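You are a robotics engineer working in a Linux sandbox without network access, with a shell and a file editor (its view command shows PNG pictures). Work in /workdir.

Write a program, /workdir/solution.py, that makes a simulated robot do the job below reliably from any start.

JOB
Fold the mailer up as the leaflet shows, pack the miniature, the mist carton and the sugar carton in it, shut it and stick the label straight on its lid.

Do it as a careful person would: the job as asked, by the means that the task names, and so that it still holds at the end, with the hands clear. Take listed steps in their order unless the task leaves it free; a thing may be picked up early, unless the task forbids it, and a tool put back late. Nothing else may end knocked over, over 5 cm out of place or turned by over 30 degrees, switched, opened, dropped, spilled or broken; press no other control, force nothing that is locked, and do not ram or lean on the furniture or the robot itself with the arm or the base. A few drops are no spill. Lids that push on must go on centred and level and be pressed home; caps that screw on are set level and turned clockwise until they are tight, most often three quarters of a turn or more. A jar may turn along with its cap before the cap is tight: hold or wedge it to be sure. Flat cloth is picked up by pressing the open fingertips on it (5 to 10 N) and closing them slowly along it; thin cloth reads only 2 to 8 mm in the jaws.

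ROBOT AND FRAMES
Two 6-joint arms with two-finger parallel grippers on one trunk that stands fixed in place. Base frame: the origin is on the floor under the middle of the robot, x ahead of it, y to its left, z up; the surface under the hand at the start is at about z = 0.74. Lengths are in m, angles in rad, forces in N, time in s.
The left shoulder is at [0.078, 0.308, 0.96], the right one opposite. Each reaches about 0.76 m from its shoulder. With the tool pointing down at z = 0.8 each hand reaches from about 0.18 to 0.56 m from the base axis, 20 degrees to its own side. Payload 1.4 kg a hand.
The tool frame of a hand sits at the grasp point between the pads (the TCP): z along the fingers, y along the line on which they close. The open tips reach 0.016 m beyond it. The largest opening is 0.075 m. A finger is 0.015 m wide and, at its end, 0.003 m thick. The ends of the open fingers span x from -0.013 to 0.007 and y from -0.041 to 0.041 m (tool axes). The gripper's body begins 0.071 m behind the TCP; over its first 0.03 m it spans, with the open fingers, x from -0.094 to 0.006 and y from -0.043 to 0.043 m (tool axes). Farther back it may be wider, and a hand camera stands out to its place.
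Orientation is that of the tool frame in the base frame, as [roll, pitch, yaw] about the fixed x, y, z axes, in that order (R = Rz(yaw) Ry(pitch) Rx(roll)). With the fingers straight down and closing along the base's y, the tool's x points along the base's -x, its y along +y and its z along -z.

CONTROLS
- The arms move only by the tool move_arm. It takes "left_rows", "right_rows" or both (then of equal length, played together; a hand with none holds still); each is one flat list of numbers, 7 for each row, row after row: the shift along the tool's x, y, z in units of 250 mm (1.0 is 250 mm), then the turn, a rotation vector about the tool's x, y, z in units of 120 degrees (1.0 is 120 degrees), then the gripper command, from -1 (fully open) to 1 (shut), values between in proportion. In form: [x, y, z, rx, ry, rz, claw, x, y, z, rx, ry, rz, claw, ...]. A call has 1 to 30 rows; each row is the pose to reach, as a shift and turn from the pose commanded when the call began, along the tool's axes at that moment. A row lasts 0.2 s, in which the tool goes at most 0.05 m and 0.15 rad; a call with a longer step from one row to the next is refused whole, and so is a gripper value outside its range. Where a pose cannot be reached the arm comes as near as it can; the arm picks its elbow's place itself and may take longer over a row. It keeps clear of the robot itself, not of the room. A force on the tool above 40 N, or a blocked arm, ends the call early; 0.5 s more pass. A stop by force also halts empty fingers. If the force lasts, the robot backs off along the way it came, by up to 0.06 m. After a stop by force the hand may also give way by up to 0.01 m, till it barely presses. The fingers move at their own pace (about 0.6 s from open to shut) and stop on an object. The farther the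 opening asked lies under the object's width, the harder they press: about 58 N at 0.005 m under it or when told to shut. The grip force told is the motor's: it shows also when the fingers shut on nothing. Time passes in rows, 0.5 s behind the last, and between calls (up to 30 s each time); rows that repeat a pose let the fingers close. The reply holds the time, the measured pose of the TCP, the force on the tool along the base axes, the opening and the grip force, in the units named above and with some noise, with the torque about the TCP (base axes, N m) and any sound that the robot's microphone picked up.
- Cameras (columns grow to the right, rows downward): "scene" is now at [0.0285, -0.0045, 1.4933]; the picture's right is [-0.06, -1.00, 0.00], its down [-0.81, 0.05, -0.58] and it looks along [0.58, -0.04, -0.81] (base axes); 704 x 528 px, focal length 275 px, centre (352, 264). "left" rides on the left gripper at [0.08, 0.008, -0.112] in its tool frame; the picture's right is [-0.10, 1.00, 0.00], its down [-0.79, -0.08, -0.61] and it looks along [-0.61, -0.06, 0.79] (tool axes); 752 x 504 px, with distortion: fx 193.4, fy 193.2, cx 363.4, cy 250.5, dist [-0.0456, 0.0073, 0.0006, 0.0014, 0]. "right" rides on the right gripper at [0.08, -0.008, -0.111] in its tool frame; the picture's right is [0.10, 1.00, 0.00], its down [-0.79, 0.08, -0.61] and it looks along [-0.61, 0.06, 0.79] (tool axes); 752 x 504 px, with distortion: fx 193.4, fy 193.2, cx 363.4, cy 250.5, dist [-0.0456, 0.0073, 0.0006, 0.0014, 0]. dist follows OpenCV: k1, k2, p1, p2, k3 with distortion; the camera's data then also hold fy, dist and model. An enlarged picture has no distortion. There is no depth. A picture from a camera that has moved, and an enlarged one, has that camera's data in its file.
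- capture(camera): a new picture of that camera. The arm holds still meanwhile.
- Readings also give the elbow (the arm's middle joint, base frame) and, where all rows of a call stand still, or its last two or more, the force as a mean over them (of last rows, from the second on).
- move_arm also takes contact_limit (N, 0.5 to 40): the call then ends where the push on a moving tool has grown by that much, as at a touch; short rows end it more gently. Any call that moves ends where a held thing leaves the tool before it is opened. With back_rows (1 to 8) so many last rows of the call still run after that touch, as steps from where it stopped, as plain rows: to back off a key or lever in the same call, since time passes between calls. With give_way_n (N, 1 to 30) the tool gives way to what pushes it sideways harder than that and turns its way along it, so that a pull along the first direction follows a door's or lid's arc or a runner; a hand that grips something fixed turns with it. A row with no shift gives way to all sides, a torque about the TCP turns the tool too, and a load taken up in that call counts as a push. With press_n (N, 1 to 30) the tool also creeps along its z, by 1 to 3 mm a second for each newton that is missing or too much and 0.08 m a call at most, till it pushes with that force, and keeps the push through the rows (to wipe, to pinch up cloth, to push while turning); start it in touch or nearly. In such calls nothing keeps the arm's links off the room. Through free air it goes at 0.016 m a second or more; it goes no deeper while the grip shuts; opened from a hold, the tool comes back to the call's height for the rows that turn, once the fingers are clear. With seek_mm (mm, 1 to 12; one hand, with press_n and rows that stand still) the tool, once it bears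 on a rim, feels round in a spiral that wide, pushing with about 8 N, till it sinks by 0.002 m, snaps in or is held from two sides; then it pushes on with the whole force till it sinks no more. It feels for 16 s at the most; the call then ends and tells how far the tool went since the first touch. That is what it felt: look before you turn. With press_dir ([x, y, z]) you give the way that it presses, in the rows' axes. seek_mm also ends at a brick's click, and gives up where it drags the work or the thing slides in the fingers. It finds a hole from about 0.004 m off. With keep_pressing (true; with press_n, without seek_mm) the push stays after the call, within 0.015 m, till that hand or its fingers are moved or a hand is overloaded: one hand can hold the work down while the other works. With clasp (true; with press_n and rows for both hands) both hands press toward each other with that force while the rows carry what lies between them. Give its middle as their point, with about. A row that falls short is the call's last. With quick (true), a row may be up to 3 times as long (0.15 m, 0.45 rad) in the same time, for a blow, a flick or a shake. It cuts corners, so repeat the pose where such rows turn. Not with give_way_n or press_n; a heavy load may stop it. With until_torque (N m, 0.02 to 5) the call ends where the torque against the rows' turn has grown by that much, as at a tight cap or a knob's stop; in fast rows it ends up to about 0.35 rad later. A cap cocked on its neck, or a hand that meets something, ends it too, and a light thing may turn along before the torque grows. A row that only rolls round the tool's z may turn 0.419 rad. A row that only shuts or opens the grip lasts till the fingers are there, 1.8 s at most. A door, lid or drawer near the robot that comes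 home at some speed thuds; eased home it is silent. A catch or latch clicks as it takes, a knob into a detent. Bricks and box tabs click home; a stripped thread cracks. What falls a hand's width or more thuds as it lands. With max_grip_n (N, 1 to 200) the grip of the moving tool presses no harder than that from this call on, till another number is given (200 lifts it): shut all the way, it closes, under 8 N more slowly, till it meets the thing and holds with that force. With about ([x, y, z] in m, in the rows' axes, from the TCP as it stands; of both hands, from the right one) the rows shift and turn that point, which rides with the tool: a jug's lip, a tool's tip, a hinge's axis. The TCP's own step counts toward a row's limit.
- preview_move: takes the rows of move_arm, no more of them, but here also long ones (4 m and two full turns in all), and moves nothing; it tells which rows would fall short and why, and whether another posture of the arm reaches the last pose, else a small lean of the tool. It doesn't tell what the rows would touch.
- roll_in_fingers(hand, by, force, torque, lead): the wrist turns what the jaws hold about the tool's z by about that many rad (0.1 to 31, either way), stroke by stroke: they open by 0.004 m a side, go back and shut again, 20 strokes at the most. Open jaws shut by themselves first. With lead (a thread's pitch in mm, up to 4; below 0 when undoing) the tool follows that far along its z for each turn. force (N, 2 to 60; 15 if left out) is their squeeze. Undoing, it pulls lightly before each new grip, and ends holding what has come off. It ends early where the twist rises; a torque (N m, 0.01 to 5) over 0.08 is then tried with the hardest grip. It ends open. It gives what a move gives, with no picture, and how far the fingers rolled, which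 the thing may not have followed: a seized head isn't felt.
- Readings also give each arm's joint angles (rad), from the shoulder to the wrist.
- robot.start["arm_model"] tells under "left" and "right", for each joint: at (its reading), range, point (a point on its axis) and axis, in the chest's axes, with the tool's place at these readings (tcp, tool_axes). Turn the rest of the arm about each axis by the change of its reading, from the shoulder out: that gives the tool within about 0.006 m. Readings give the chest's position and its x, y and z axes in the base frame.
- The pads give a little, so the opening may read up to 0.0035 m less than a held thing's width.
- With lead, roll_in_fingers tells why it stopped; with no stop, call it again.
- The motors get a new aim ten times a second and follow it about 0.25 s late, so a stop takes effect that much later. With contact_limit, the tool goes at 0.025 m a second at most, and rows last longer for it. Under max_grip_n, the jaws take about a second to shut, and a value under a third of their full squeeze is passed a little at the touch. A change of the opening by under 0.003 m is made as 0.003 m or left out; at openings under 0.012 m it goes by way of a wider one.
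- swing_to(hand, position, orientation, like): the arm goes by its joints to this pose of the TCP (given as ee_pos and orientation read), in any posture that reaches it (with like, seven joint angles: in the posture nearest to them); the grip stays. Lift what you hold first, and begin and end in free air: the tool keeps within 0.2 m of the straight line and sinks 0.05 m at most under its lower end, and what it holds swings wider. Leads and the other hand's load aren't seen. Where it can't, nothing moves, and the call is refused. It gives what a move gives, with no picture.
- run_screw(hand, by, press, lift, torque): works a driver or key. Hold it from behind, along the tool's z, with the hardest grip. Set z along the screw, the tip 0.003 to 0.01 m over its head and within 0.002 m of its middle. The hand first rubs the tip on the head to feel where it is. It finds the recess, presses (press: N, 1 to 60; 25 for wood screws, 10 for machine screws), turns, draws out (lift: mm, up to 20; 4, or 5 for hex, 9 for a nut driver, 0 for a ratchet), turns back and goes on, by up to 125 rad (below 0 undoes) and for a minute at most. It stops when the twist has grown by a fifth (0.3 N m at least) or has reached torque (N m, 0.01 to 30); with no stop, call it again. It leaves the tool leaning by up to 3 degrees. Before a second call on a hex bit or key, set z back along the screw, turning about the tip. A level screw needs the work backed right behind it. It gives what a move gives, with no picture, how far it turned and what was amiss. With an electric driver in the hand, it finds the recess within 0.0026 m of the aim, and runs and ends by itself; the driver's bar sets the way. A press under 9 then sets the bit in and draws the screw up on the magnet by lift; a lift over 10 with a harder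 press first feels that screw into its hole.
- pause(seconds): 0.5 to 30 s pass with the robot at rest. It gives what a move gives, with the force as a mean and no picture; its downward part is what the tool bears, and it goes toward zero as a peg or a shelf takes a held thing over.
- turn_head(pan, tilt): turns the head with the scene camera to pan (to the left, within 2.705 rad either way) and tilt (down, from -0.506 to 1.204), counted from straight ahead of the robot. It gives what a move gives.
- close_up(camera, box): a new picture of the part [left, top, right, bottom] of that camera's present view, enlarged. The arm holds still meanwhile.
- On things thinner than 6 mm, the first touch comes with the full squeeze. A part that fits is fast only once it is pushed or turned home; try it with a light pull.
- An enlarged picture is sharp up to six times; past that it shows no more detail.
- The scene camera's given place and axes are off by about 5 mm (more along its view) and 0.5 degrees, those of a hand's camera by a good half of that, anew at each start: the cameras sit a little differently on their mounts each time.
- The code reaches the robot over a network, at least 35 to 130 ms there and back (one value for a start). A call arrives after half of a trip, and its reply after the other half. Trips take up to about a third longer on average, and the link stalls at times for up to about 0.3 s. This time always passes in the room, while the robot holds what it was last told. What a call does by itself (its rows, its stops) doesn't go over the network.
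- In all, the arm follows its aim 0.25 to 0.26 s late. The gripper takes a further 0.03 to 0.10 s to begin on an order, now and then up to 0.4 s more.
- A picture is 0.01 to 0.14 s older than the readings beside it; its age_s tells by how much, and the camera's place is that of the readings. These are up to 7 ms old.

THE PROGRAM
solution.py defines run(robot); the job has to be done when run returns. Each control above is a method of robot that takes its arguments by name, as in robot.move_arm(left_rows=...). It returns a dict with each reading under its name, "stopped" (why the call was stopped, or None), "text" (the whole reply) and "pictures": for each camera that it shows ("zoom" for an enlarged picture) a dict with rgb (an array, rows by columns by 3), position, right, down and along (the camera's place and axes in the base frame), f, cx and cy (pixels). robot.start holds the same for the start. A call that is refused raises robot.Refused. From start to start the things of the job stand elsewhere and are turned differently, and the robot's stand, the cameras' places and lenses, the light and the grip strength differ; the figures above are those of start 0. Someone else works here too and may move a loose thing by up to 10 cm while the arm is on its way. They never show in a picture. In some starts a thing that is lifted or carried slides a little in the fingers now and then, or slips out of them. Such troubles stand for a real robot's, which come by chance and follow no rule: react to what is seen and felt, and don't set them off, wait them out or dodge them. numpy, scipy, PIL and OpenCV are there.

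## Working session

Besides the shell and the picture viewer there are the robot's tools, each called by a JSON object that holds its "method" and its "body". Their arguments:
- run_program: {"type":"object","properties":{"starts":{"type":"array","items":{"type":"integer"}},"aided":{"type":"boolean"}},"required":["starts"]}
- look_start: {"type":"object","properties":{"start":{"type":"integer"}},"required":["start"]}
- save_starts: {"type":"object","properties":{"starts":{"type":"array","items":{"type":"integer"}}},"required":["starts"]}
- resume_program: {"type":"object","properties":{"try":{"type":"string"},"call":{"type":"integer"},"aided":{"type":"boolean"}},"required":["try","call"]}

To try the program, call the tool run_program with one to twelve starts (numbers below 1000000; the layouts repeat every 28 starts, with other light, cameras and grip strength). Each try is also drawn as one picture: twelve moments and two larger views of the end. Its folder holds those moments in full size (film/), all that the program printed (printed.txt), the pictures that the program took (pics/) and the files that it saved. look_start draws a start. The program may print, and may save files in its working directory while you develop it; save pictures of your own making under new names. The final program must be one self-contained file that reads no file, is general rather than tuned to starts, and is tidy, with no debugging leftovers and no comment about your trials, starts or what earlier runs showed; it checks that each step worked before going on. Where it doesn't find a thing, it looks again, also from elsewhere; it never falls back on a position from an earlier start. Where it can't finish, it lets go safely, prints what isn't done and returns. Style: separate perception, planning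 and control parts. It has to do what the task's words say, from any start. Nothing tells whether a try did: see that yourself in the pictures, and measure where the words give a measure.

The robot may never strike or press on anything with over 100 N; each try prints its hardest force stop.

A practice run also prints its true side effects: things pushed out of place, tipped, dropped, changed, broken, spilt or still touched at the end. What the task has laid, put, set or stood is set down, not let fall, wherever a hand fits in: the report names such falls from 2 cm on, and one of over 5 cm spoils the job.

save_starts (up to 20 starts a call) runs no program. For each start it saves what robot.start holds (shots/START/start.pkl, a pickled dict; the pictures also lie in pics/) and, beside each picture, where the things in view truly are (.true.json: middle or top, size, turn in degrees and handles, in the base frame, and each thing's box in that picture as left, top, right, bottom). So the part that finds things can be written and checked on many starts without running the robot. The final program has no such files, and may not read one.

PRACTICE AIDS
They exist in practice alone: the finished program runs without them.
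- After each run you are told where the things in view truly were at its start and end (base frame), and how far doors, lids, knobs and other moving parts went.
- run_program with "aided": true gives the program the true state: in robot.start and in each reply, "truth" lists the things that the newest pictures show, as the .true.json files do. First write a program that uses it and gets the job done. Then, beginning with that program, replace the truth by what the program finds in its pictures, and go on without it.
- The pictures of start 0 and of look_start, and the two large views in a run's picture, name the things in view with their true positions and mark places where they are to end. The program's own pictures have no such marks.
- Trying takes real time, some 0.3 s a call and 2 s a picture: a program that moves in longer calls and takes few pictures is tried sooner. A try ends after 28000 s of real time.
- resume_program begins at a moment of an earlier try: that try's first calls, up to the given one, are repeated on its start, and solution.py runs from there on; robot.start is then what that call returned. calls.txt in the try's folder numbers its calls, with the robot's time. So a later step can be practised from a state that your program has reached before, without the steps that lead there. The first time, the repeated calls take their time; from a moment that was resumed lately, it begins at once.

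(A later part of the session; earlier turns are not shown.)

```bash
cd /workdir && cat src/60_job.py src/14_mailer.py
```

```text
# ----------------------------------------------------------------------------------------------
# The job
# ----------------------------------------------------------------------------------------------

class Step:
    """A part of the job: its motions, the crease angles (least, usual, most) that it has to leave, and the creases it locks square."""

    def __init__(self, name, motions, folds, locks=()):
        self.name, self.motions, self.folds, self.locks = name, motions, folds, dict.fromkeys(locks, 90)
        self.usual = {**self.locks, **{panel: usual for panel, (_, usual, _) in folds.items()}}

    def do(self, job):
        self.motions(*job.hands)
        job.box = job.box.folded(**self.usual)

    def done(self, job):
        job.observe(self.folds)
        done = job.recognised and all(least <= job.box.angles[panel] <= most for panel, (least, _, most) in self.folds.items())
        if done:
            job.box = job.box.folded(**self.locks)
        return done


class Packing(Step):
    def __init__(self, carton):
        super().__init__('packing the ' + carton, lambda left, right: [lay_in(left, CARTONS[carton], lean, 3) for lean in (0, 38)], {})
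        self.carton = carton

    def do(self, job):
        cargo = take_carton(job, self.carton)
        lay_in(job.hands[0], cargo.size, cargo.lean, 3 + sum(1000 * CARTONS[other][2] for other in job.packed))
        job.laid = self.carton

    def done(self, job):
        """Glare can hide a carton's colour, so one that was laid in also counts if it is nowhere on the table."""
        if lies_in(job.observe(), job.box, self.carton) or (job.laid == self.carton and not job.seek(self.carton)):
            job.packed.append(self.carton)
            job.cartons.pop(self.carton, None)
        job.laid = None
        job.stand_back()
        return self.carton in job.packed


class Shutting(Step):
    def done(self, job):
        expected = job.box
        if lid_is_down(job.observe(**self.usual), job.box):
            return True
        job.box = expected
        job.observe(['lid'], lid=15, flap=65, wingL=100, wingR=100)
        return False


class Labelling(Step):
    def do(self, job):
        """A label that was laid but is not on the lid has stuck to a finger, and is laid again."""
        if not job.held and job.laid != 'label':
            take_label(job)
        job.held['right'] = Block(Frame(vec(0, 0, TIP)), mm(66, 4, LABEL_OUT))
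        self.motions(*job.hands)
        job.laid = 'label'

    def done(self, job):
        offset = label_offset(job.observe(), job.box.frame @ Frame(mm(0, 0, 69)))
        job.note(f'label {offset and (offset.p.round(4), offset.yaw)}')
        return offset is not None and abs(offset.yaw) < 10


def by_right(motions):
    return lambda left, right: motions(right, left)


EAR, SQUARE = (72, 92, 112), (75, 90, 105)
STEPS = [
    Step('the left back ear', fold_back_ear, {'back earL': EAR}),
    Step('the front wall', fold_front_wall, {'front': (70, 86, 105), 'front earL': (-30, 18, 140)}),
    Step('the left front ear', fold_front_ear, {'front earL': EAR}),
    Step('the right back ear', by_right(fold_back_ear), {'back earR': EAR}),
    Step('the right front ear', by_right(fold_front_ear), {'front earR': EAR}),
    Step('the back and left walls', fold_first_side, {'outerL': SQUARE, 'lid': (-60, -25, 20)},
         ['front', 'back', 'front earL', 'back earL', 'topL', 'innerL']),
    Step('the right wall', by_right(fold_second_side), {'outerR': SQUARE}, ['front earR', 'back earR', 'topR', 'innerR']),
    *map(Packing, CARTONS),
    Step('the left wing', fold_wing, {'wingL': (85, 100, 125)}),
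    Step('the right wing', by_right(fold_wing), {'wingR': (85, 100, 125)}),
    Step('the tuck flap', by_right(fold_flap), {'flap': (38, 55, 110)}),
    Shutting('shutting the lid', by_right(shut_lid), {}, ['lid', 'flap', 'wingL', 'wingR']),
    Labelling('the label', by_right(lay_label), {})]

HEAD_POSES = [(0., 1.1), (-0.25, 1.05), (0.2, 0.95)]   # pan and tilt
# From where a hand's camera looks at the blank: place (ahead, outward, up), lean to the side, lean ahead, roll.
STATIONS = [((0, 80, 160), 0, 0, 0), ((30, 60, 130), 10, 0, -70), ((40, 130, 120), 40, 10, -20), ((-40, 140, 110), 45, 30, 50),
            ((-40, 30, 130), 5, 30, 0), ((-20, -20, 130), 20, 10, 70), ((20, -30, 130), 0, 5, 100), ((-20, 110, 120), -15, -10, 40),
            ((-50, 90, 110), 0, 0, -80)]
# From where it searches the table: ahead, outward (m), lean ahead.
LOOKOUTS = [(0.33, 0.4, 10), (0.42, 0.25, 25), (0.32, 0.17, 0), (0.42, 0.05, 25)]


class Job:
    """What is known of the things on the table, and the way through the steps."""

    def __init__(self, robot):
        self.rig = Rig(robot)
        self.hands = [Hand(self, hand) for hand in HANDS]
        self.box = self.table = self.label = self.tint = self.laid = None
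        self.recognised = False
        self.tilt = self.skew = 0.
        self.cartons, self.held, self.packed = {}, {}, []
        self.undone = [step.name for step in STEPS]

    @property
    def models(self):
        return {hand: arm.model for hand, arm in self.rig.arms.items()}

    def obstacles(self, hand, without=None, carrying=True, mailer=None):
        points = (mailer or [self.box.points]) + [carton.points for name, carton in self.cartons.items() if name != without]
        other = np.vstack(self.rig.arms[HANDS[hand == 'left']].parts)
        cargo = self.held[hand].points if carrying and hand in self.held else np.zeros((0, 3))
        return Obstacles(self.models[hand], self.table, np.vstack(points), other, cargo)

    def look(self, point, size):
        view = self.rig.look(point, size)
        view.balance(self.tint)
        return view

    def evidence(self, size):
        arms = [part for arm in self.rig.arms.values() for part in arm.parts]
        return Evidence(self.look(self.box.frame(mm(0, 50, 40)), size), self.table, arms)

    def observe(self, doubts=(), **expected):
        """Look where the mailer is and how it is folded, farther round if it is not as expected; gives the picture."""
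        self.box = self.box.folded(**expected)
        for again in (True, True, False):
            evidence = self.evidence(0.46)
            seen = see_mailer(evidence, self.box, doubts)
            mismatch = evidence.mismatch(seen)
            if again and mismatch > 0.1:
                self.box = search_mailer(self.evidence(0.8), self.box)
            elif again and np.linalg.norm(seen.frame.p - self.box.frame.p) > 0.025:
                self.box = Mailer(seen.frame, self.box.angles)
            else:
                self.box, self.recognised = seen, mismatch < 0.15
                return evidence.view

    def back_angle(self):
        """How far the back wall is up, told by the lid on it, which is either straight or bent back."""
        evidence, known = self.evidence(0.46), {'front': 90, 'flap': 0, 'lid': -25 if self.box.angles['lid'] < -12 else 0}
        seen = max((fit_mailer(evidence, self.box.folded(back=angle, **known), ['back'], 16) for angle in (0, 40, 90)), key=evidence.score)
        self.note(f"back {seen.angles['back']:.0f}")
        if abs(seen.angles['back'] - self.box.angles['back']) > 8:
            self.box = seen
        return seen.angles['back']

    def lies_flat(self, panel):
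        """Whether the picture clearly shows a panel lying that should stand upright."""
        evidence = self.evidence(0.46)
        return evidence.score(self.box.folded(**{panel: 0})) > evidence.score(self.box.folded(**{panel: 85})) + 1000

    def label_offset(self, expected):
        """How the held label lies in the frame, counted from the mailer's, where it should be."""
        offset = label_offset(self.look(self.box.frame(expected.p), 0.25), self.box.frame @ expected)
        self.note(f'held label {offset and (offset.p.round(4), offset.yaw)}')
        if offset is None and find_label(self.look(self.label.p, 0.22)):
            self.held.clear()
            raise Trouble('the label has stayed on its feeder')
        return offset

    def overlook(self, pan, tilt):
        """Turn the head that way and find the blank, the label and the table; gives whether they are in sight."""
        rig = self.rig
        rig.turn_head(pan, tilt)
        blank, score = search_blank(rig.look())
        if score < 0.3:
            return False
        view = rig.look(blank(mm(0, 60, 0)), 0.46)
        blank = fit_blank(view, blank)[0]
        rig.eye_error = fit_camera(view, view.frame, blank, (3, 2), spread=(.005, .01))[0] @ view.frame.inverse()
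        self.box = Mailer(blank)
        view = rig.look(vec(0.45, 0, TABLE), 1.05)
        self.tint = table_tint(view)
        view.balance(self.tint)
        if not self.seek_label():
            return False
        self.table = find_table(view, blank, feeder_under(self.label))
        return True

    def survey(self):
        """Find the things of the job, and fit the arms to what their cameras see."""
        self.rig.move(0.2, **{hand: [parked(model)] for hand, model in self.models.items()})
        if not any(self.overlook(pan, tilt) for pan, tilt in HEAD_POSES):
            raise Trouble('the blank or the label is not in sight')
        self.observe()
        for hand in self.hands:
            self.calibrate(hand.within(Frame()))
        for name in CARTONS:
            self.locate(name)
            self.stand_back()
        self.tilt, self.skew = max(product((40, 33, 26), (22, 11, 0)), key=lambda way: min(
            0.5, *(ease(self.models['right'], aim, self.label, None) for aim in label_stroke(*way))))

    def calibrate(self, hand):
        arm, s, blank = hand.arm, SIDE[hand.name], self.box.frame
        middle = vec(np.clip(blank.p[0], 0.35, 0.40), s * np.clip(s * blank.p[1], -0.04, 0.10), TABLE)
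        sights = []
        for place, side, ahead, roll in STATIONS:
            aim = Aim(Frame(middle + mm(*place) * [1, s, 1], rx(-s * side) @ ry(-ahead) @ rz(-s * roll) @ DOWN), OPEN)
            if self.obstacles(hand.name).clearance(aim) < 0.02:
                continue
            hand.reach(aim)
            view, mount = self.rig.hand_view(hand.name)
            edges = sight_blank(view, blank, len(sights) < 2)
            if edges:
                sights.append((arm.true_q, mount, edges))
                arm.refit(sights)
        hand.park()
        self.note(f'calibrated {hand.name} {[round(float(np.median(np.abs(e.misfit(arm.model.camera(q, m))))), 1) for q, m, e in sights]}')
        if len(sights) < 4:
            raise Trouble(f'the {hand.name} camera does not see the blank')

    def look_from(self, hand):
        view = self.rig.hand_view(hand)[0]
        view.balance(table_tint(view))
        return view

    def search(self, spots, hand):
        """Pictures of these spots (middle, size) from the head; then, against glare, of the table from a hand."""
        for middle, size in spots:
            yield self.look(middle, size)
        for x, y, ahead in LOOKOUTS if self.table else ():
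            aim = Aim(Frame([x, y * SIDE[hand], TABLE + 0.17], ry(-ahead) @ DOWN), OPEN)
            if self.obstacles(hand).clearance(aim) > 0.02:
                Hand(self, hand, Frame()).reach(aim)
                yield self.look_from(hand)

    def seek(self, name):
        """A carton on the table, where it was last seen or else anywhere; or None."""
        def allowed(point):
            in_box = self.box.stands_open and Block(self.box.frame, mm(186, 110, 68)).distance(point) < 0
            return self.table.inside(point) > 0 and self.table.clearance(point) > 0 and not in_box

        last = [(self.cartons[name].frame.p, 0.26)] if name in self.cartons else []
        for view in self.search(last + [(vec(0.45, y, TABLE), 0.55) for y in (0.28, 0.4, 0., -0.3)], 'left'):
            carton = find_carton(view, name, allowed)
            if carton and view.shows(view.project(carton.corners)).all():
                return carton
        return None

    def locate(self, name):
        carton = self.seek(name)
        if carton is None:
            raise Trouble(f'the {name} is not in sight')
        self.cartons[name] = carton
        return carton

    def seek_label(self):
        """Find the label on its feeder; gives whether it is there."""
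        for view in self.search([(vec(0.45, 0, TABLE), 1.05), (vec(0.4, -0.35, TABLE), 0.55), (vec(0.4, 0.35, TABLE), 0.55)], 'right'):
            label = find_label(view)
            if label:
                self.label = find_label(self.look(label.p, 0.22)) or label
                return True
        return False

    def locate_from_hand(self, name, hand):
        return find_carton(self.look_from(hand), name, lambda point: np.linalg.norm(point - self.cartons[name].frame.p) < 0.15)

    def stand_back(self):
        """Park the hands; the left one waits for the right if that bars its way."""
        with suppress(Trouble):
            self.hands[0].park()
        for hand in self.hands[::-1]:
            hand.park()

    def let_go(self, doubts=()):
        """Put back a carton that is in the jaws, and take both hands off the mailer, whose creases in doubt may be at any angle."""
        self.rig.brace, cargo = None, self.held.get('left')
        if cargo and self.hands[0].holds(1000 * cargo.size[1]):
            put_down(self, cargo.source.frame)
        self.held.pop('left', None)
        with suppress(Trouble):
            self.rig.move(0.06, **{name: [arm.aim.eased] for name, arm in self.rig.arms.items()})
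        for hand in self.hands:
            if hand.name not in self.held:
                with suppress(Trouble):
                    hand.within(Frame()).withdraw()
        self.observe(doubts)
        self.stand_back()

    def clear_cartons(self, places, demands):
        """Put aside the cartons that are in the way or could not be taken beside the open mailer; gives one that no hand gets at."""
        path = slide_path(self.box, places[0], self.table)
        now = np.vstack([*path(Mailer(Frame(), self.box.angles).points[::2]), places[0](demands[0].footprint)])
        later = np.vstack([now, *(place(step.footprint) for place, step in zip(places, demands))])
        open_mailer = [place(step.shape.points) for place, step in zip(places, demands) if step.fetches]
        barred = None
        for name in sorted(self.cartons, key=lambda name: np.linalg.norm(self.cartons[name].frame.p - shoulder('left'))):
            carton = self.cartons[name]
            if carton.distance(now).min() < 0.015 or not choose_grasp(self.obstacles('left', name, mailer=open_mailer), carton):
                if within_reach({hand: self.obstacles(hand, name) for hand in HANDS}, carton):
                    put_aside(self, name, (later, now), open_mailer)
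                else:
                    barred = carton
        return barred

    def make_room(self, demands, reluctance):
        """Bring the mailer to a place that suits the next step, with no carton in the way. A half shut one offers no hold."""
        if self.box.stands_open and self.box.angles['lid'] > 5 and self.box.angles['flap'] > 30:
            return
        for moves in range(12):
            places = plan_places(self.box.frame, demands, reluctance + 0.5 * moves)
            self.note('places ' + ' '.join(f'{p.p[0]*1000:.0f},{p.p[1]*1000:.0f},{p.yaw:.0f}:{d.cost(Frame([p.p],[p.R]))[0]:.1f}' for p, d in zip(places, demands)) if len(demands) == len(STEPS) and moves == 0 else None)
            stays = np.allclose(places[0].p, self.box.frame.p) and np.allclose(places[0].R, self.box.frame.R)
            try:
                barred = self.clear_cartons(places, demands)
                if stays and not barred:
                    return
                self.note(barred and f'barred {barred.frame.p}')
                (move_by_wall if self.box.stands_open else slide)(self, place_apart(demands[0], barred) if barred else places[0])
                self.stand_back()
            except Trouble as trouble:
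                print(f'making room: {trouble}')
                self.let_go()
            self.observe()
            if not self.recognised:
                break
        raise Trouble('the mailer cannot be brought to its place')

    def work(self):
        shapes = [Mailer(Frame())]
        for step in STEPS:
            shapes.append(shapes[-1].folded(**step.usual))
        demands = [Rehearsal(self, step, shape).demands for step, shape in zip(STEPS, shapes)]
        for k, step in enumerate(STEPS):
            if k < self.first: continue  # DEV
            for attempt in range(ATTEMPTS):
                self.begin(k)  # DEV
                try:
                    self.make_room(demands[k:], 0.3 if attempt else 1.)
                    step.do(self)
                    self.stand_back()
                except Trouble as trouble:
                    print(f'{step.name}: {trouble}')
                    self.let_go(step.folds)
                if step.done(self):
                    self.undone.remove(step.name)
                    break
                if not self.recognised:
                    raise Trouble(f'the mailer is out of shape at the step "{step.name}"')
            else:
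                raise Trouble(f'the step "{step.name}" does not succeed')


def run(robot):
    job = Job(robot)
    try:
        job.survey()
        job.work()
    except (Trouble, robot.Refused) as trouble:
        if job.table:
            with suppress(Trouble, robot.Refused):
                job.let_go()
        print(f'The job is not finished: {trouble}. Not done: {", ".join(job.undone)}.')


def cut_edges(name):
    """Points on a panel's edges that are no creases, and the outward normals there."""
    points, normals = along_outline(PANELS[name][3][:, :2], 0.003)
    points[:, 2] = CARD / 2
    normals *= np.sign(np.sum((points - points.mean(0)) * normals))
    cut = np.ones(len(points), bool)
    for other, (parent, crease, way, _) in list(PANELS.items())[1:]:
        if name in (other, parent):
            cut &= np.abs((points - crease) @ way) > 0.001
    return points[cut], normals[cut]


CUT_EDGES = {name: cut_edges(name) for name in PANELS}
SLABS = {name: np.vstack([panel[3] + side * CARD / 2 * UP for side in (-1, 1)]) for name, panel in PANELS.items()}
BORDERS = {name: ConvexHull(panel[3][:, :2]).equations for name, panel in PANELS.items()}


def unhidden(box, points, eye):
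    """Which points no panel hides from the eye."""
    free = np.ones(len(points), bool)
    for name, border in BORDERS.items():
        back = Frame(-CARD / 2 * UP) @ box.place(name).inverse()
        near, far = back(points), back(eye)
        through = near + (far - near) * (near[:, 2] / (near[:, 2] - far[2] + 1e-12))[:, None]
        free &= (near[:, 2] * np.sign(far[2]) > -0.001) | ((through[:, :2] @ border[:, :2].T + border[:, 2]).max(1) > 0)
    return free


class Evidence:
    """What a picture tells of the mailer: its colour against the table's, and the rough lines of its cut edges."""

    def __init__(self, view, table, arms):
        def grown(mask, size):
            return cv2.dilate(np.float32(mask), np.ones((size, size)))

        brown = view.red + view.yellow
        card = np.clip((brown - np.clip(0.55 * grown(brown, 7), 0.11, 0.19)) / 0.05, -1, 1)
        foreign = (brown < -0.07) | (brown > 0.7) | (np.abs(view.red - view.yellow) > 0.15) | ((view.light < 55) & (brown < 0.18))
        foreign = cv2.morphologyEx(np.uint8(foreign), cv2.MORPH_OPEN, np.ones((5, 5)))
        clear = grown(foreign, 7) + grown(view.covered(*arms), 9) == 0
        ground = view.cast(np.dstack(np.meshgrid(*(np.arange(2, n, 4) for n in view.size))), TABLE)
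        top = (np.minimum(table.inside(ground) - 0.004, table.clearance(ground) + 0.01) > 0).reshape(-1, len(range(2, card.shape[1], 4)))
        top = cv2.resize(np.uint8(top), card.shape[::-1], interpolation=cv2.INTER_NEAREST)
        disc = cv2.getStructuringElement(cv2.MORPH_ELLIPSE, (7, 7))
        rough = np.log(cv2.morphologyEx(view.light, cv2.MORPH_CLOSE, disc) / cv2.morphologyEx(view.light, cv2.MORPH_OPEN, disc))
        self.view, self.card = view, np.float32(np.minimum(card, top) * clear)
        self.lines = cv2.GaussianBlur(np.clip(rough / 0.25 - 0.25, 0, 1.2) * clear * grown(card > 0, 3), (0, 0), 1.2)

    def cover(self, box):
        return self.view.covered(*(box.place(name)(slab) for name, slab in SLABS.items()))

    def edges(self, box):
        return np.vstack([box.place(name)(points) for name, (points, _) in CUT_EDGES.items()])

    def shown(self, box):
        """How well the camera sees each point of the cut edges."""
        points = self.edges(box)
        normals = np.vstack([normals @ box.place(name).R.T for name, (_, normals) in CUT_EDGES.items()])
        rays = self.view.frame.p - points
        return np.maximum(np.sum(rays * normals, 1) / np.linalg.norm(rays, axis=1), 0) * unhidden(box, points, self.view.frame.p)

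    def score(self, box, shown=None):
        lines = self.view.sample(self.lines, self.view.project(self.edges(box)))
        return self.card[self.cover(box)].sum() + 30 * lines @ (self.shown(box) if shown is None else shown)

    def mismatch(self, box):
        """The share of the evidence that speaks against the mailer being like this."""
        sign = np.where(self.cover(box), -1, 1)
        return np.sum(sign * self.card > 0.5) / max(np.sum(self.card > 0.5), 1)


def fit_mailer(evidence, box, creases, coarsest):
    """Shift and turn the mailer and fold these creases, by ever smaller steps, till it agrees best with the picture."""
    def varied(x):
        return Mailer(box.frame @ Frame(mm(*x[:2], 0), rz(x[2])), {**box.angles, **{c: box.angles[c] + a for c, a in zip(creases, x[3:])}})

    def score(x):
        return evidence.score(varied(x), shown) - 3 * np.abs(x[3:]).sum()

    x = np.zeros(3 + len(creases))
    for size in coarsest / 2. ** np.arange(np.log2(coarsest) + 2):
        moves = list(np.diag([size, size, size / 3] + [size] * len(creases))[:3 if size > 4 else None])
        shown = evidence.shown(varied(x))
        best, idle = score(x), 0
        for move in cycle(moves + [-move for move in moves]):
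            trial = score(x + move)
            x, best, idle = (x + move, trial, 0) if trial > best else (x, best, idle + 1)
            if idle == 2 * len(moves):
                break
    return varied(x)


def search_mailer(evidence, box):
    """The mailer's place, if it has been moved a long way."""
    shifts = range(-120, 121, 40)
    guesses = [Mailer(box.frame @ Frame(mm(x, y, 0), rz(turn)), box.angles) for x, y, turn in product(shifts, shifts, range(-48, 49, 16))]
    guesses.sort(key=lambda guess: -evidence.card[evidence.cover(guess)].sum())
    return max((fit_mailer(evidence, guess, [], 16) for guess in [box] + guesses[:4]), key=evidence.score)


def see_mailer(evidence, box, doubts):
    """The mailer as the picture shows it, starting from what is expected. The creases in doubt may be at any angle."""
    def scanned(guess):
        for _ in range(min(len(doubts), 2)):
            for crease in doubts:
                angles = range(-45, 70, 3) if crease == 'lid' else range(-6, 130, 3)
                guess = max((guess.folded(**{crease: angle}) for angle in [guess.angles[crease], *angles]), key=evidence.score)
            guess = fit_mailer(evidence, guess, sorted({*guess.loose, *doubts}), 8)
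        return guess

    fit = fit_mailer(evidence, box, box.loose, 32)
    return max(scanned(fit), scanned(box), key=evidence.score) if doubts else fit


def lid_is_down(view, box):
    """Whether the mailer's top is plain card all over."""
    light = view.sample(view.light, view.project(box.frame(lattice(mm(-70, -34, 69), mm(70, 36, 69), 0.002))))
    return np.mean(np.abs(np.log(light / np.median(light))) > 0.22) < 0.01


def lies_in(view, box, name):
    """Whether a carton's colour shows inside the open mailer."""
    patches = cv2.morphologyEx(np.uint8(colour_mask(view, name)), cv2.MORPH_OPEN, np.ones((5, 5)))
    return patches[view.covered(Block(box.frame, mm(170, 88, 68)).corners)].mean() > 0.045


def label_offset(view, expected):
    """How the label lies in the frame where it is expected; None if it is not there."""
    view.frame = expected.inverse() @ view.frame
    block = find_block(view, 'label', [LABEL], 0., lambda middle: np.linalg.norm(middle) < 0.04)
    return block and Frame(block.frame.p, rz(wrap(block.frame.yaw, 180)))
```

```bash
cd /workdir && cat src/32_hand.py src/20_poses.py
```

```text
class Hand:
    """One hand at work. It takes the right hand's poses in the mailer's frame, or its own in a given frame."""

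    def __init__(self, job, name, frame=None):
        self.job, self.name, self.frame, self.rig, self.arm = job, name, frame, job.rig, job.rig.arms[name]

    def within(self, frame):
        return Hand(self.job, self.name, frame)

    def placed(self, aim):
        return aim.carried(self.frame) if self.frame else aim.of(self.name).carried(self.job.box.frame)

    @property
    def side(self):
        """The letter that ends the names of the panels on its side."""
        return self.name[0].upper()

    @property
    def aim(self):
        if self.frame:
            return self.arm.aim.carried(self.frame.inverse())
        return self.arm.aim.carried(self.job.box.frame.inverse()).of(self.name)

    @property
    def clicks(self):
        return self.rig.clicks

    @property
    def lag(self):
        return self.arm.lag

    @property
    def empty(self):
        """Whether the jaws have shut on nothing."""
        return self.arm.width < CARD / 4

    def holds(self, width):
        """Whether the jaws have stopped on a thing of that width (mm)."""
        return abs(1000 * self.arm.width - width + 1) < 5

    def go(self, *aims, speed=0.12, **options):
        self.rig.move(speed, options, **{self.name: [self.placed(aim) for aim in aims]})

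    def reach(self, aim):
        """Go to an aim in free air by a way that touches nothing."""
        self.rig.move(0.2, **{self.name: self.job.obstacles(self.name).route(self.arm.aim.eased, self.placed(aim))})

    def follow(self, aims, most, speed=0.05):
        """Go from aim to aim against what resists, pushing along the way by up to most (N) harder than planned."""
        extra, last = 0., self.arm.aim
        for aim in map(self.placed, aims):
            way, last = unit(aim.tips - last.tips), aim
            for _ in range(3):
                self.rig.move(speed, **{self.name: [aim.pushing(aim.push + extra * way)]})
                extra = np.clip(extra + 0.8 * self.arm.lacking @ way, -1., most)
                self.job.trace(self, extra, way)  # DEV
                if self.arm.lag @ way < 0.005 or extra == most:
                    break

    def feel(self, touch):
        """Touch the table, and correct the arm's model for the height that the fingertip finds."""
        self.go(touch.shifted(0.005 * UP))
        self.go(touch.pushing(-4 * UP), speed=0.03)
        self.job.note(f'felt {self.arm.lag[2] * 1000:.1f}')
        self.arm.shift(np.clip(self.arm.lag[2], -0.004, 0.004))
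        self.go(touch.shifted(0.003 * UP), speed=0.04)

    def settle(self):
        self.rig.settle(self.name)

    def wait(self, seconds):
        self.rig.take(self.rig.robot.pause(seconds=seconds))

    def park(self):
        rest = parked(self.arm.model)
        if np.linalg.norm(self.arm.aim.tips - rest.tips) > 0.02:
            self.within(Frame()).reach(rest.opened(0) if self.name in self.job.held else rest)

    def hover(self, aim):
        """Reach an aim just short of the mailer, and make sure that it is still there."""
        for _ in range(3):
            self.reach(aim)
            self.job.observe()
            if np.linalg.norm(self.aim.tips - aim.tips) < 0.008:
                return
        raise Trouble('the mailer does not stay in its place')

    def press(self, touch, force):
        """Hold the mailer down."""
        self.hover(touch.shifted(0.02 * UP))
        self.go(touch.shifted(0.008 * UP), touch, touch.pushing(-force * UP), speed=0.04)
        self.rig.brace = self.name

    def lift_off(self):
        self.rig.brace = None
        self.go(self.aim.eased, self.aim.eased.shifted(0.02 * UP), speed=0.06)

    def withdraw(self):
        """Loosen the jaws and draw them up and back, if they are near a thing."""
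        obstacles = self.job.obstacles(self.name)
        loose = self.aim.eased.opened(1000 * min(OPEN, max(self.aim.width, self.arm.width + 0.014)))
        if obstacles.clearance(loose) < 0.015 or obstacles.things.query(loose.tips)[0] < 0.08:
            self.go(loose, speed=0.06, max_grip_n=200)
            self.go(*obstacles.raised(loose, unit(UP - loose.frame.R[:, 2]), max(loose.tips[2] - TABLE + 0.05, 0.1)), speed=0.06)


class StandIn(Hand):
    """Notes the aims that a motion asks of a hand instead of taking them."""

    def __init__(self, job, name):
        self.job, self.name, self.rig, self.aims = job, name, self, []

    @property
    def aim(self):
        return self.aims[-1]

    @property
    def clicks(self):
        return len(self.aims)

    def holds(self, width):
        return True

    def go(self, *aims, **options):
        self.aims += aims

    def follow(self, aims, most, speed=None):
        self.aims += aims

    def idle(self, *arguments):
        """Nothing to note."""

    reach = hover = feel = go
    lag, empty = np.zeros(3), False
    settle = wait = park = idle


class Rehearsal:
    """Goes through a step's motions without the robot to find the room that they take."""

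    def __init__(self, job, step, box):
        self.box, self.skew, self.held = box, job.skew, {}
        hands = [StandIn(self, hand) for hand in HANDS]
        step.motions(*hands)
        aims = {hand.name: [aim.of(hand.name) for aim in hand.aims] for hand in hands}
        self.demands = Demands(aims, box, isinstance(step, Packing), job.models, job.table)

    def observe(self, **expected):
        self.box = self.box.folded(**expected)

    def back_angle(self):
        return self.box.angles['back']

    def lies_flat(self, panel):
        return False

    def label_offset(self, expected):
        return None
    def note(self, *a, **k): pass  # DEV
    def keep(self, *a, **k): pass  # DEV


# ----------------------------------------------------------------------------------------------
# Planning: poses. All are written for the right hand in the mailer's frame (mm, degrees); the
# left hand takes their mirror image.
# ----------------------------------------------------------------------------------------------

class Aim:
    """A tool frame to be reached, the jaws' opening there and the force to put on what it touches."""

    def __init__(self, frame, width, push=(0, 0, 0)):
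        self.frame, self.width, self.push = frame, width, np.array(push, float)

    @property
    def tips(self):
        return self.frame(vec(0, 0, TIP))

    def toward(self, other, s):
        a, b = self.frame, other.frame
        frame = Frame(a.p + s * (b.p - a.p), a.R @ rotv(s * logv(a.R.T @ b.R)))
        return Aim(frame, self.width + s * (other.width - self.width), self.push + s * (other.push - self.push))

    def carried(self, frame):
        return Aim(frame @ self.frame, self.width, frame.R @ self.push)

    def pushing(self, push):
        return Aim(self.frame, self.width, push)

    def shifted(self, shift):
        return Aim(Frame(self.frame.p + shift, self.frame.R), self.width, self.push)

    def tilted(self, degrees):
        """Turned about the x axis through the fingertips."""
        return self.carried(Frame(self.tips, rx(degrees)) @ Frame(-self.tips)).pushing(self.push)

    @property
    def eased(self):
        return Aim(self.frame, self.width)

    def opened(self, width):
        return Aim(self.frame, width / 1000, self.push)

    def of(self, hand):
        """The same for either hand: the left one takes the mirror image."""
        if hand == 'right':
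            return self
        flip = vec(-1, 1, 1)
        return Aim(Frame(flip * self.frame.p, flip[:, None] * self.frame.R * vec(1, -1, 1)), self.width, flip * self.push)


def steps(first, last, step):
    """Values from behind first up to last, about step apart."""
    return np.linspace(first, last, int(np.ceil(abs(last - first) / step)) + 1)[1:]


def pose(at, lean=(0, 0), camera=90, width=0., push=(0, 0, 0), finger=None):
    """Fingertips at a place, pointing down with a lean (inward, backward).

    camera: where the hand's camera stands, from outward (0) over the front (90) to inward (180).
    finger: if given, the place is that of the fingertip which lies this way."""
    z = unit([-np.tan(np.radians(lean[0])), np.tan(np.radians(lean[1])), -1])
    y = unit(np.cross(z, [cos(camera), -sin(camera), 0]))
    R = np.array([np.cross(y, z), y, z]).T
    aside = 0 if finger is None else np.sign(y @ finger) * (width / 2 + 1.5) / 1000
    return Aim(Frame(mm(*at) - R @ vec(0, aside, TIP), R), width / 1000, push)


def on(panel, point, **angles):
    """Where a point of the flat blank gets to when creases are folded."""
    return Mailer(Frame(), angles).place(panel)(mm(*point)) * 1000


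def turning(panel, first, last):
    """What carries a thing along with a wall from one angle to another."""
    return Mailer(Frame(), {panel: last}).place(panel) @ Mailer(Frame(), {panel: first}).place(panel).inverse()


class Sweep:
    """One open finger that takes a flat panel by its edge and swings it over its crease."""

    def __init__(self, crease, way, length, torque, lean, camera, width):
        self.crease, self.way, self.length, self.torque = vec(*crease, 1.5), way, length, torque
        self.lean, self.camera, self.width = lean, camera, width
        self.tilt = abs(vec(*lean, 0) @ way)

    def depth(self, angle):
        """How far the fingertip can overlap the edge at that angle without touching the table."""
        return min(12., (self.length * sin(angle) - 2.2 - 6 * sin(sum(self.lean) - self.tilt)) / cos(self.tilt))

    def at(self, angle, overlap, squeeze=0., press=1., clear=0., up=0.):
        """The fingertip overlaps the edge, squeezes toward the crease (N) and pushes press times what the crease takes."""
        along, across = self.way * cos(angle) + UP * sin(angle), UP * cos(angle) - self.way * sin(angle)
        if angle + self.tilt < 90:
            shaft, face = self.way * sin(self.tilt) + UP * cos(self.tilt), self.way * cos(self.tilt) - UP * sin(self.tilt)
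            lever, place = self.length, self.length * along - 1.5 * across - overlap * shaft + 1.5 * face
        else:
            lever, place = self.length - overlap, (self.length - overlap) * along - 3 * across
        push = press * self.torque / lever * across - squeeze * along
        return pose(self.crease + place + clear * self.way + up * UP, self.lean, self.camera, self.width, push, self.way)


FRONT_EAR_EDGE = Sweep((90, -76), OUT, 42, 50, (8, 0), 90, 40)
BACK_EAR_EDGE = Sweep((90, 76), OUT, 42, 50, (8, 0), 90, 40)
BACK_EAR = Sweep((90, 76), OUT, 42, 50, (28, 0), 90, 30)
FRONT_WALL = Sweep((45, -46.5), -BACK, 66.5, 170, (25, 30), 0, 30)


def under_front_ear(x, z, width):
    return pose((x, -80, z), (55, 0), 90, width, finger=-UP)


def on_front_ear(angle, width=0, up=0, wall=90):
    return pose(on('front earR', (115, -88.5, 1.5), front=wall, **{'front earR': angle}) + up * UP, (0, 0), min(180 - angle, 160), width)


def on_front_wall(z=42, width=0, down=0, y=-46.5):
    return pose((55, y, z), (25, 0), 0, width, -down * UP)


def on_box_front(width=0, up=0, down=0):
    return pose((45 + 0.3 * up, -46.5, 46 + up), (42, 0), 0, width, -down * UP)


def on_back_ear(wall, lean, width=0, up=0, down=0):
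    grip = on('back earR', (121, 88.5, 1.5), back=wall, **{'back earR': 90})
    return pose(grip + 13 * vec(0, sin(lean), -cos(lean)) + up * UP, (0, lean), 90, width, -down * UP)


def against_lid(angle, clear=0):
    return pose(on('flap', (-40, 245, 6 + clear), back=90, lid=angle), (45, 15 - angle / 3), 20, push=(clear == 0) * vec(0, cos(angle), sin(angle)))


def under_side(x, z):
    return pose((x, 5, z), (50, 10), 98)


def behind_side(angle):
    """The inner fingertip behind the side's flat strip, which stands at that angle."""
    lean = np.interp(angle, (30, 90), (50, 30)), np.interp(angle, (0, 90), (10, 15))
    return pose(on('outerR', (205, -5, -2), outerR=angle), lean, 90, np.interp(angle, (45, 90), (0, 58)), vec(-sin(angle), 0, cos(angle)), -OUT)


def over_side(angle):
    """The inner fingertip on the inner wall, rolled over by that angle, the other behind the outer wall."""
    spot = np.interp(angle, (60, 150), (212, 218)), np.interp(angle, (60, 150), (-5, 6)), -1.5
    lean = np.interp(angle, (0, 90, 150), (30, 20, 0)), np.interp(angle, (0, 25), (15, 20))
    width = np.interp(angle, (90, 120, 150), (60, 56, 39))
    push = np.interp(angle, (60, 120), (1.2, 2)) * vec(-cos(angle), 0, -sin(angle))
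    return pose(on('innerR', spot, outerR=90, topR=angle / 2, innerR=angle / 2), lean, 90, width, push, -OUT)


def inside_side(z, out, down=0.):
    """One fingertip low on the rolled inner wall, the other clear of the outer one."""
    return pose((83, 6, z), (-6, 20), 90, 32, out * OUT - down * UP, -OUT)


def astride_side(width, z=14, push=(0, 0, 0), y=-5):
    return pose((90, y, z), (0, 20), 90, width, push)


def behind_wing(angle, lid, clear=0., press=1.):
    """The front fingertip on the wing's outer face; from 100 degrees on, the rear one closes in behind the lid."""
    place = on('wingR', (124, 163, -2 - clear), back=90, lid=lid, wingR=angle)
    width = min(70, 42 * sin(angle) + 2 + np.interp(angle, (100, 140, 170), (20, 3, -1.5))) if angle > 90 else 70
    push = press * (angle < 125) * 1.3 * vec(-sin(angle), -cos(angle), 0)
    return pose(place, (58, 0), 0, width, push, -BACK).tilted(-8)


def on_flap(angle, lid, width=0., clear=0., skew=0.):
    """The jaws round the flap's corner."""
    place = on('flap', (50 + 0.77 * clear, 230 + 0.64 * clear, 1.5), back=90, lid=lid, flap=angle)
    return pose(place, (50, 0), 0, width).tilted(lid + angle + skew)


def on_side_top(x, up=0, down=0):
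    return pose((x, -24, 74 + up), (63, 0), 0, 30, -down * UP)


def over_flap(lid, flap, clear=0., width=72):
    """The front fingertip on the flap's outer face, with the push that the two creases take."""
    place = on('flap', (10, 245, -1.5 - clear), back=90, lid=lid, flap=flap)
    normal = np.interp(flap, (50, 100, 115), (0.5, 3.5, 5.5))
    along = (np.interp(lid, (-20, 20), (0, 150)) - normal * (42 + 90 * cos(flap))) / (90 * sin(flap))
    push = normal * -vec(0, cos(lid + flap), sin(lid + flap)) + along * vec(0, -sin(lid + flap), cos(lid + flap))
    return pose(place, (12, 25), 0, width, push * (clear == 0), -BACK)


def on_lid(lid, lean, width, force, back=0.):
    """The rear fingertip on the lid."""
    place = on('lid', (10, 155, -1), back=90, lid=lid)
    return pose(place, (12, lean), 0, width, back * BACK - force * UP, BACK)


def fingertip(place, lean=(0, 0), camera=90):
    """The shut fingertips on flat card."""
    return pose((*place, 3), lean, camera)


def round_carton(size, lean, width, up=0.):
    """The jaws across a carton, in its frame."""
    return pose((0, 0, max(1000 * size[2] - 10, 6) + up), (lean, 0), 0, width)


def at_label(y, z, tilt, width, skew):
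    """The lower fingertip of the right hand, which comes from the label's free end."""
    return pose(vec(0, y, z) + width / 2 * vec(0, cos(tilt), sin(tilt)), (skew, 0), 180, width).tilted(tilt)


def on_shut_lid(x, y, up=0., down=0.):
    return pose((x, y, 70 + up), (35, -15), 0, 0, -down * UP)


def touches(box, stretched):
    """Ways in which a hand can press on the mailer to drag it: on flat card or on the shut lid. A stretched hand leans more."""
    if box.shut:
        spots, cameras, leans = [(72, 0, 70)], (-40, 0, 40), (25, 40)
    else:
        spots = [(x, y, 3) for x, y in ((-200, 0), (-130, 0), (0, 0), (130, 0), (200, 0), (0, 170), (0, 235), (-110, 165), (110, 165))]
        spots += [(x, -85, 3) for x in (-75, 75) if stretched and box.angles['front'] < 10]
        cameras, leans = range(0, 360, 45), (0, 25, 42) if stretched else (0, 25)
    return [pose(spot, (lean * cos(camera), lean * sin(camera)), camera) for spot, camera, lean in product(spots, cameras, leans)]
```

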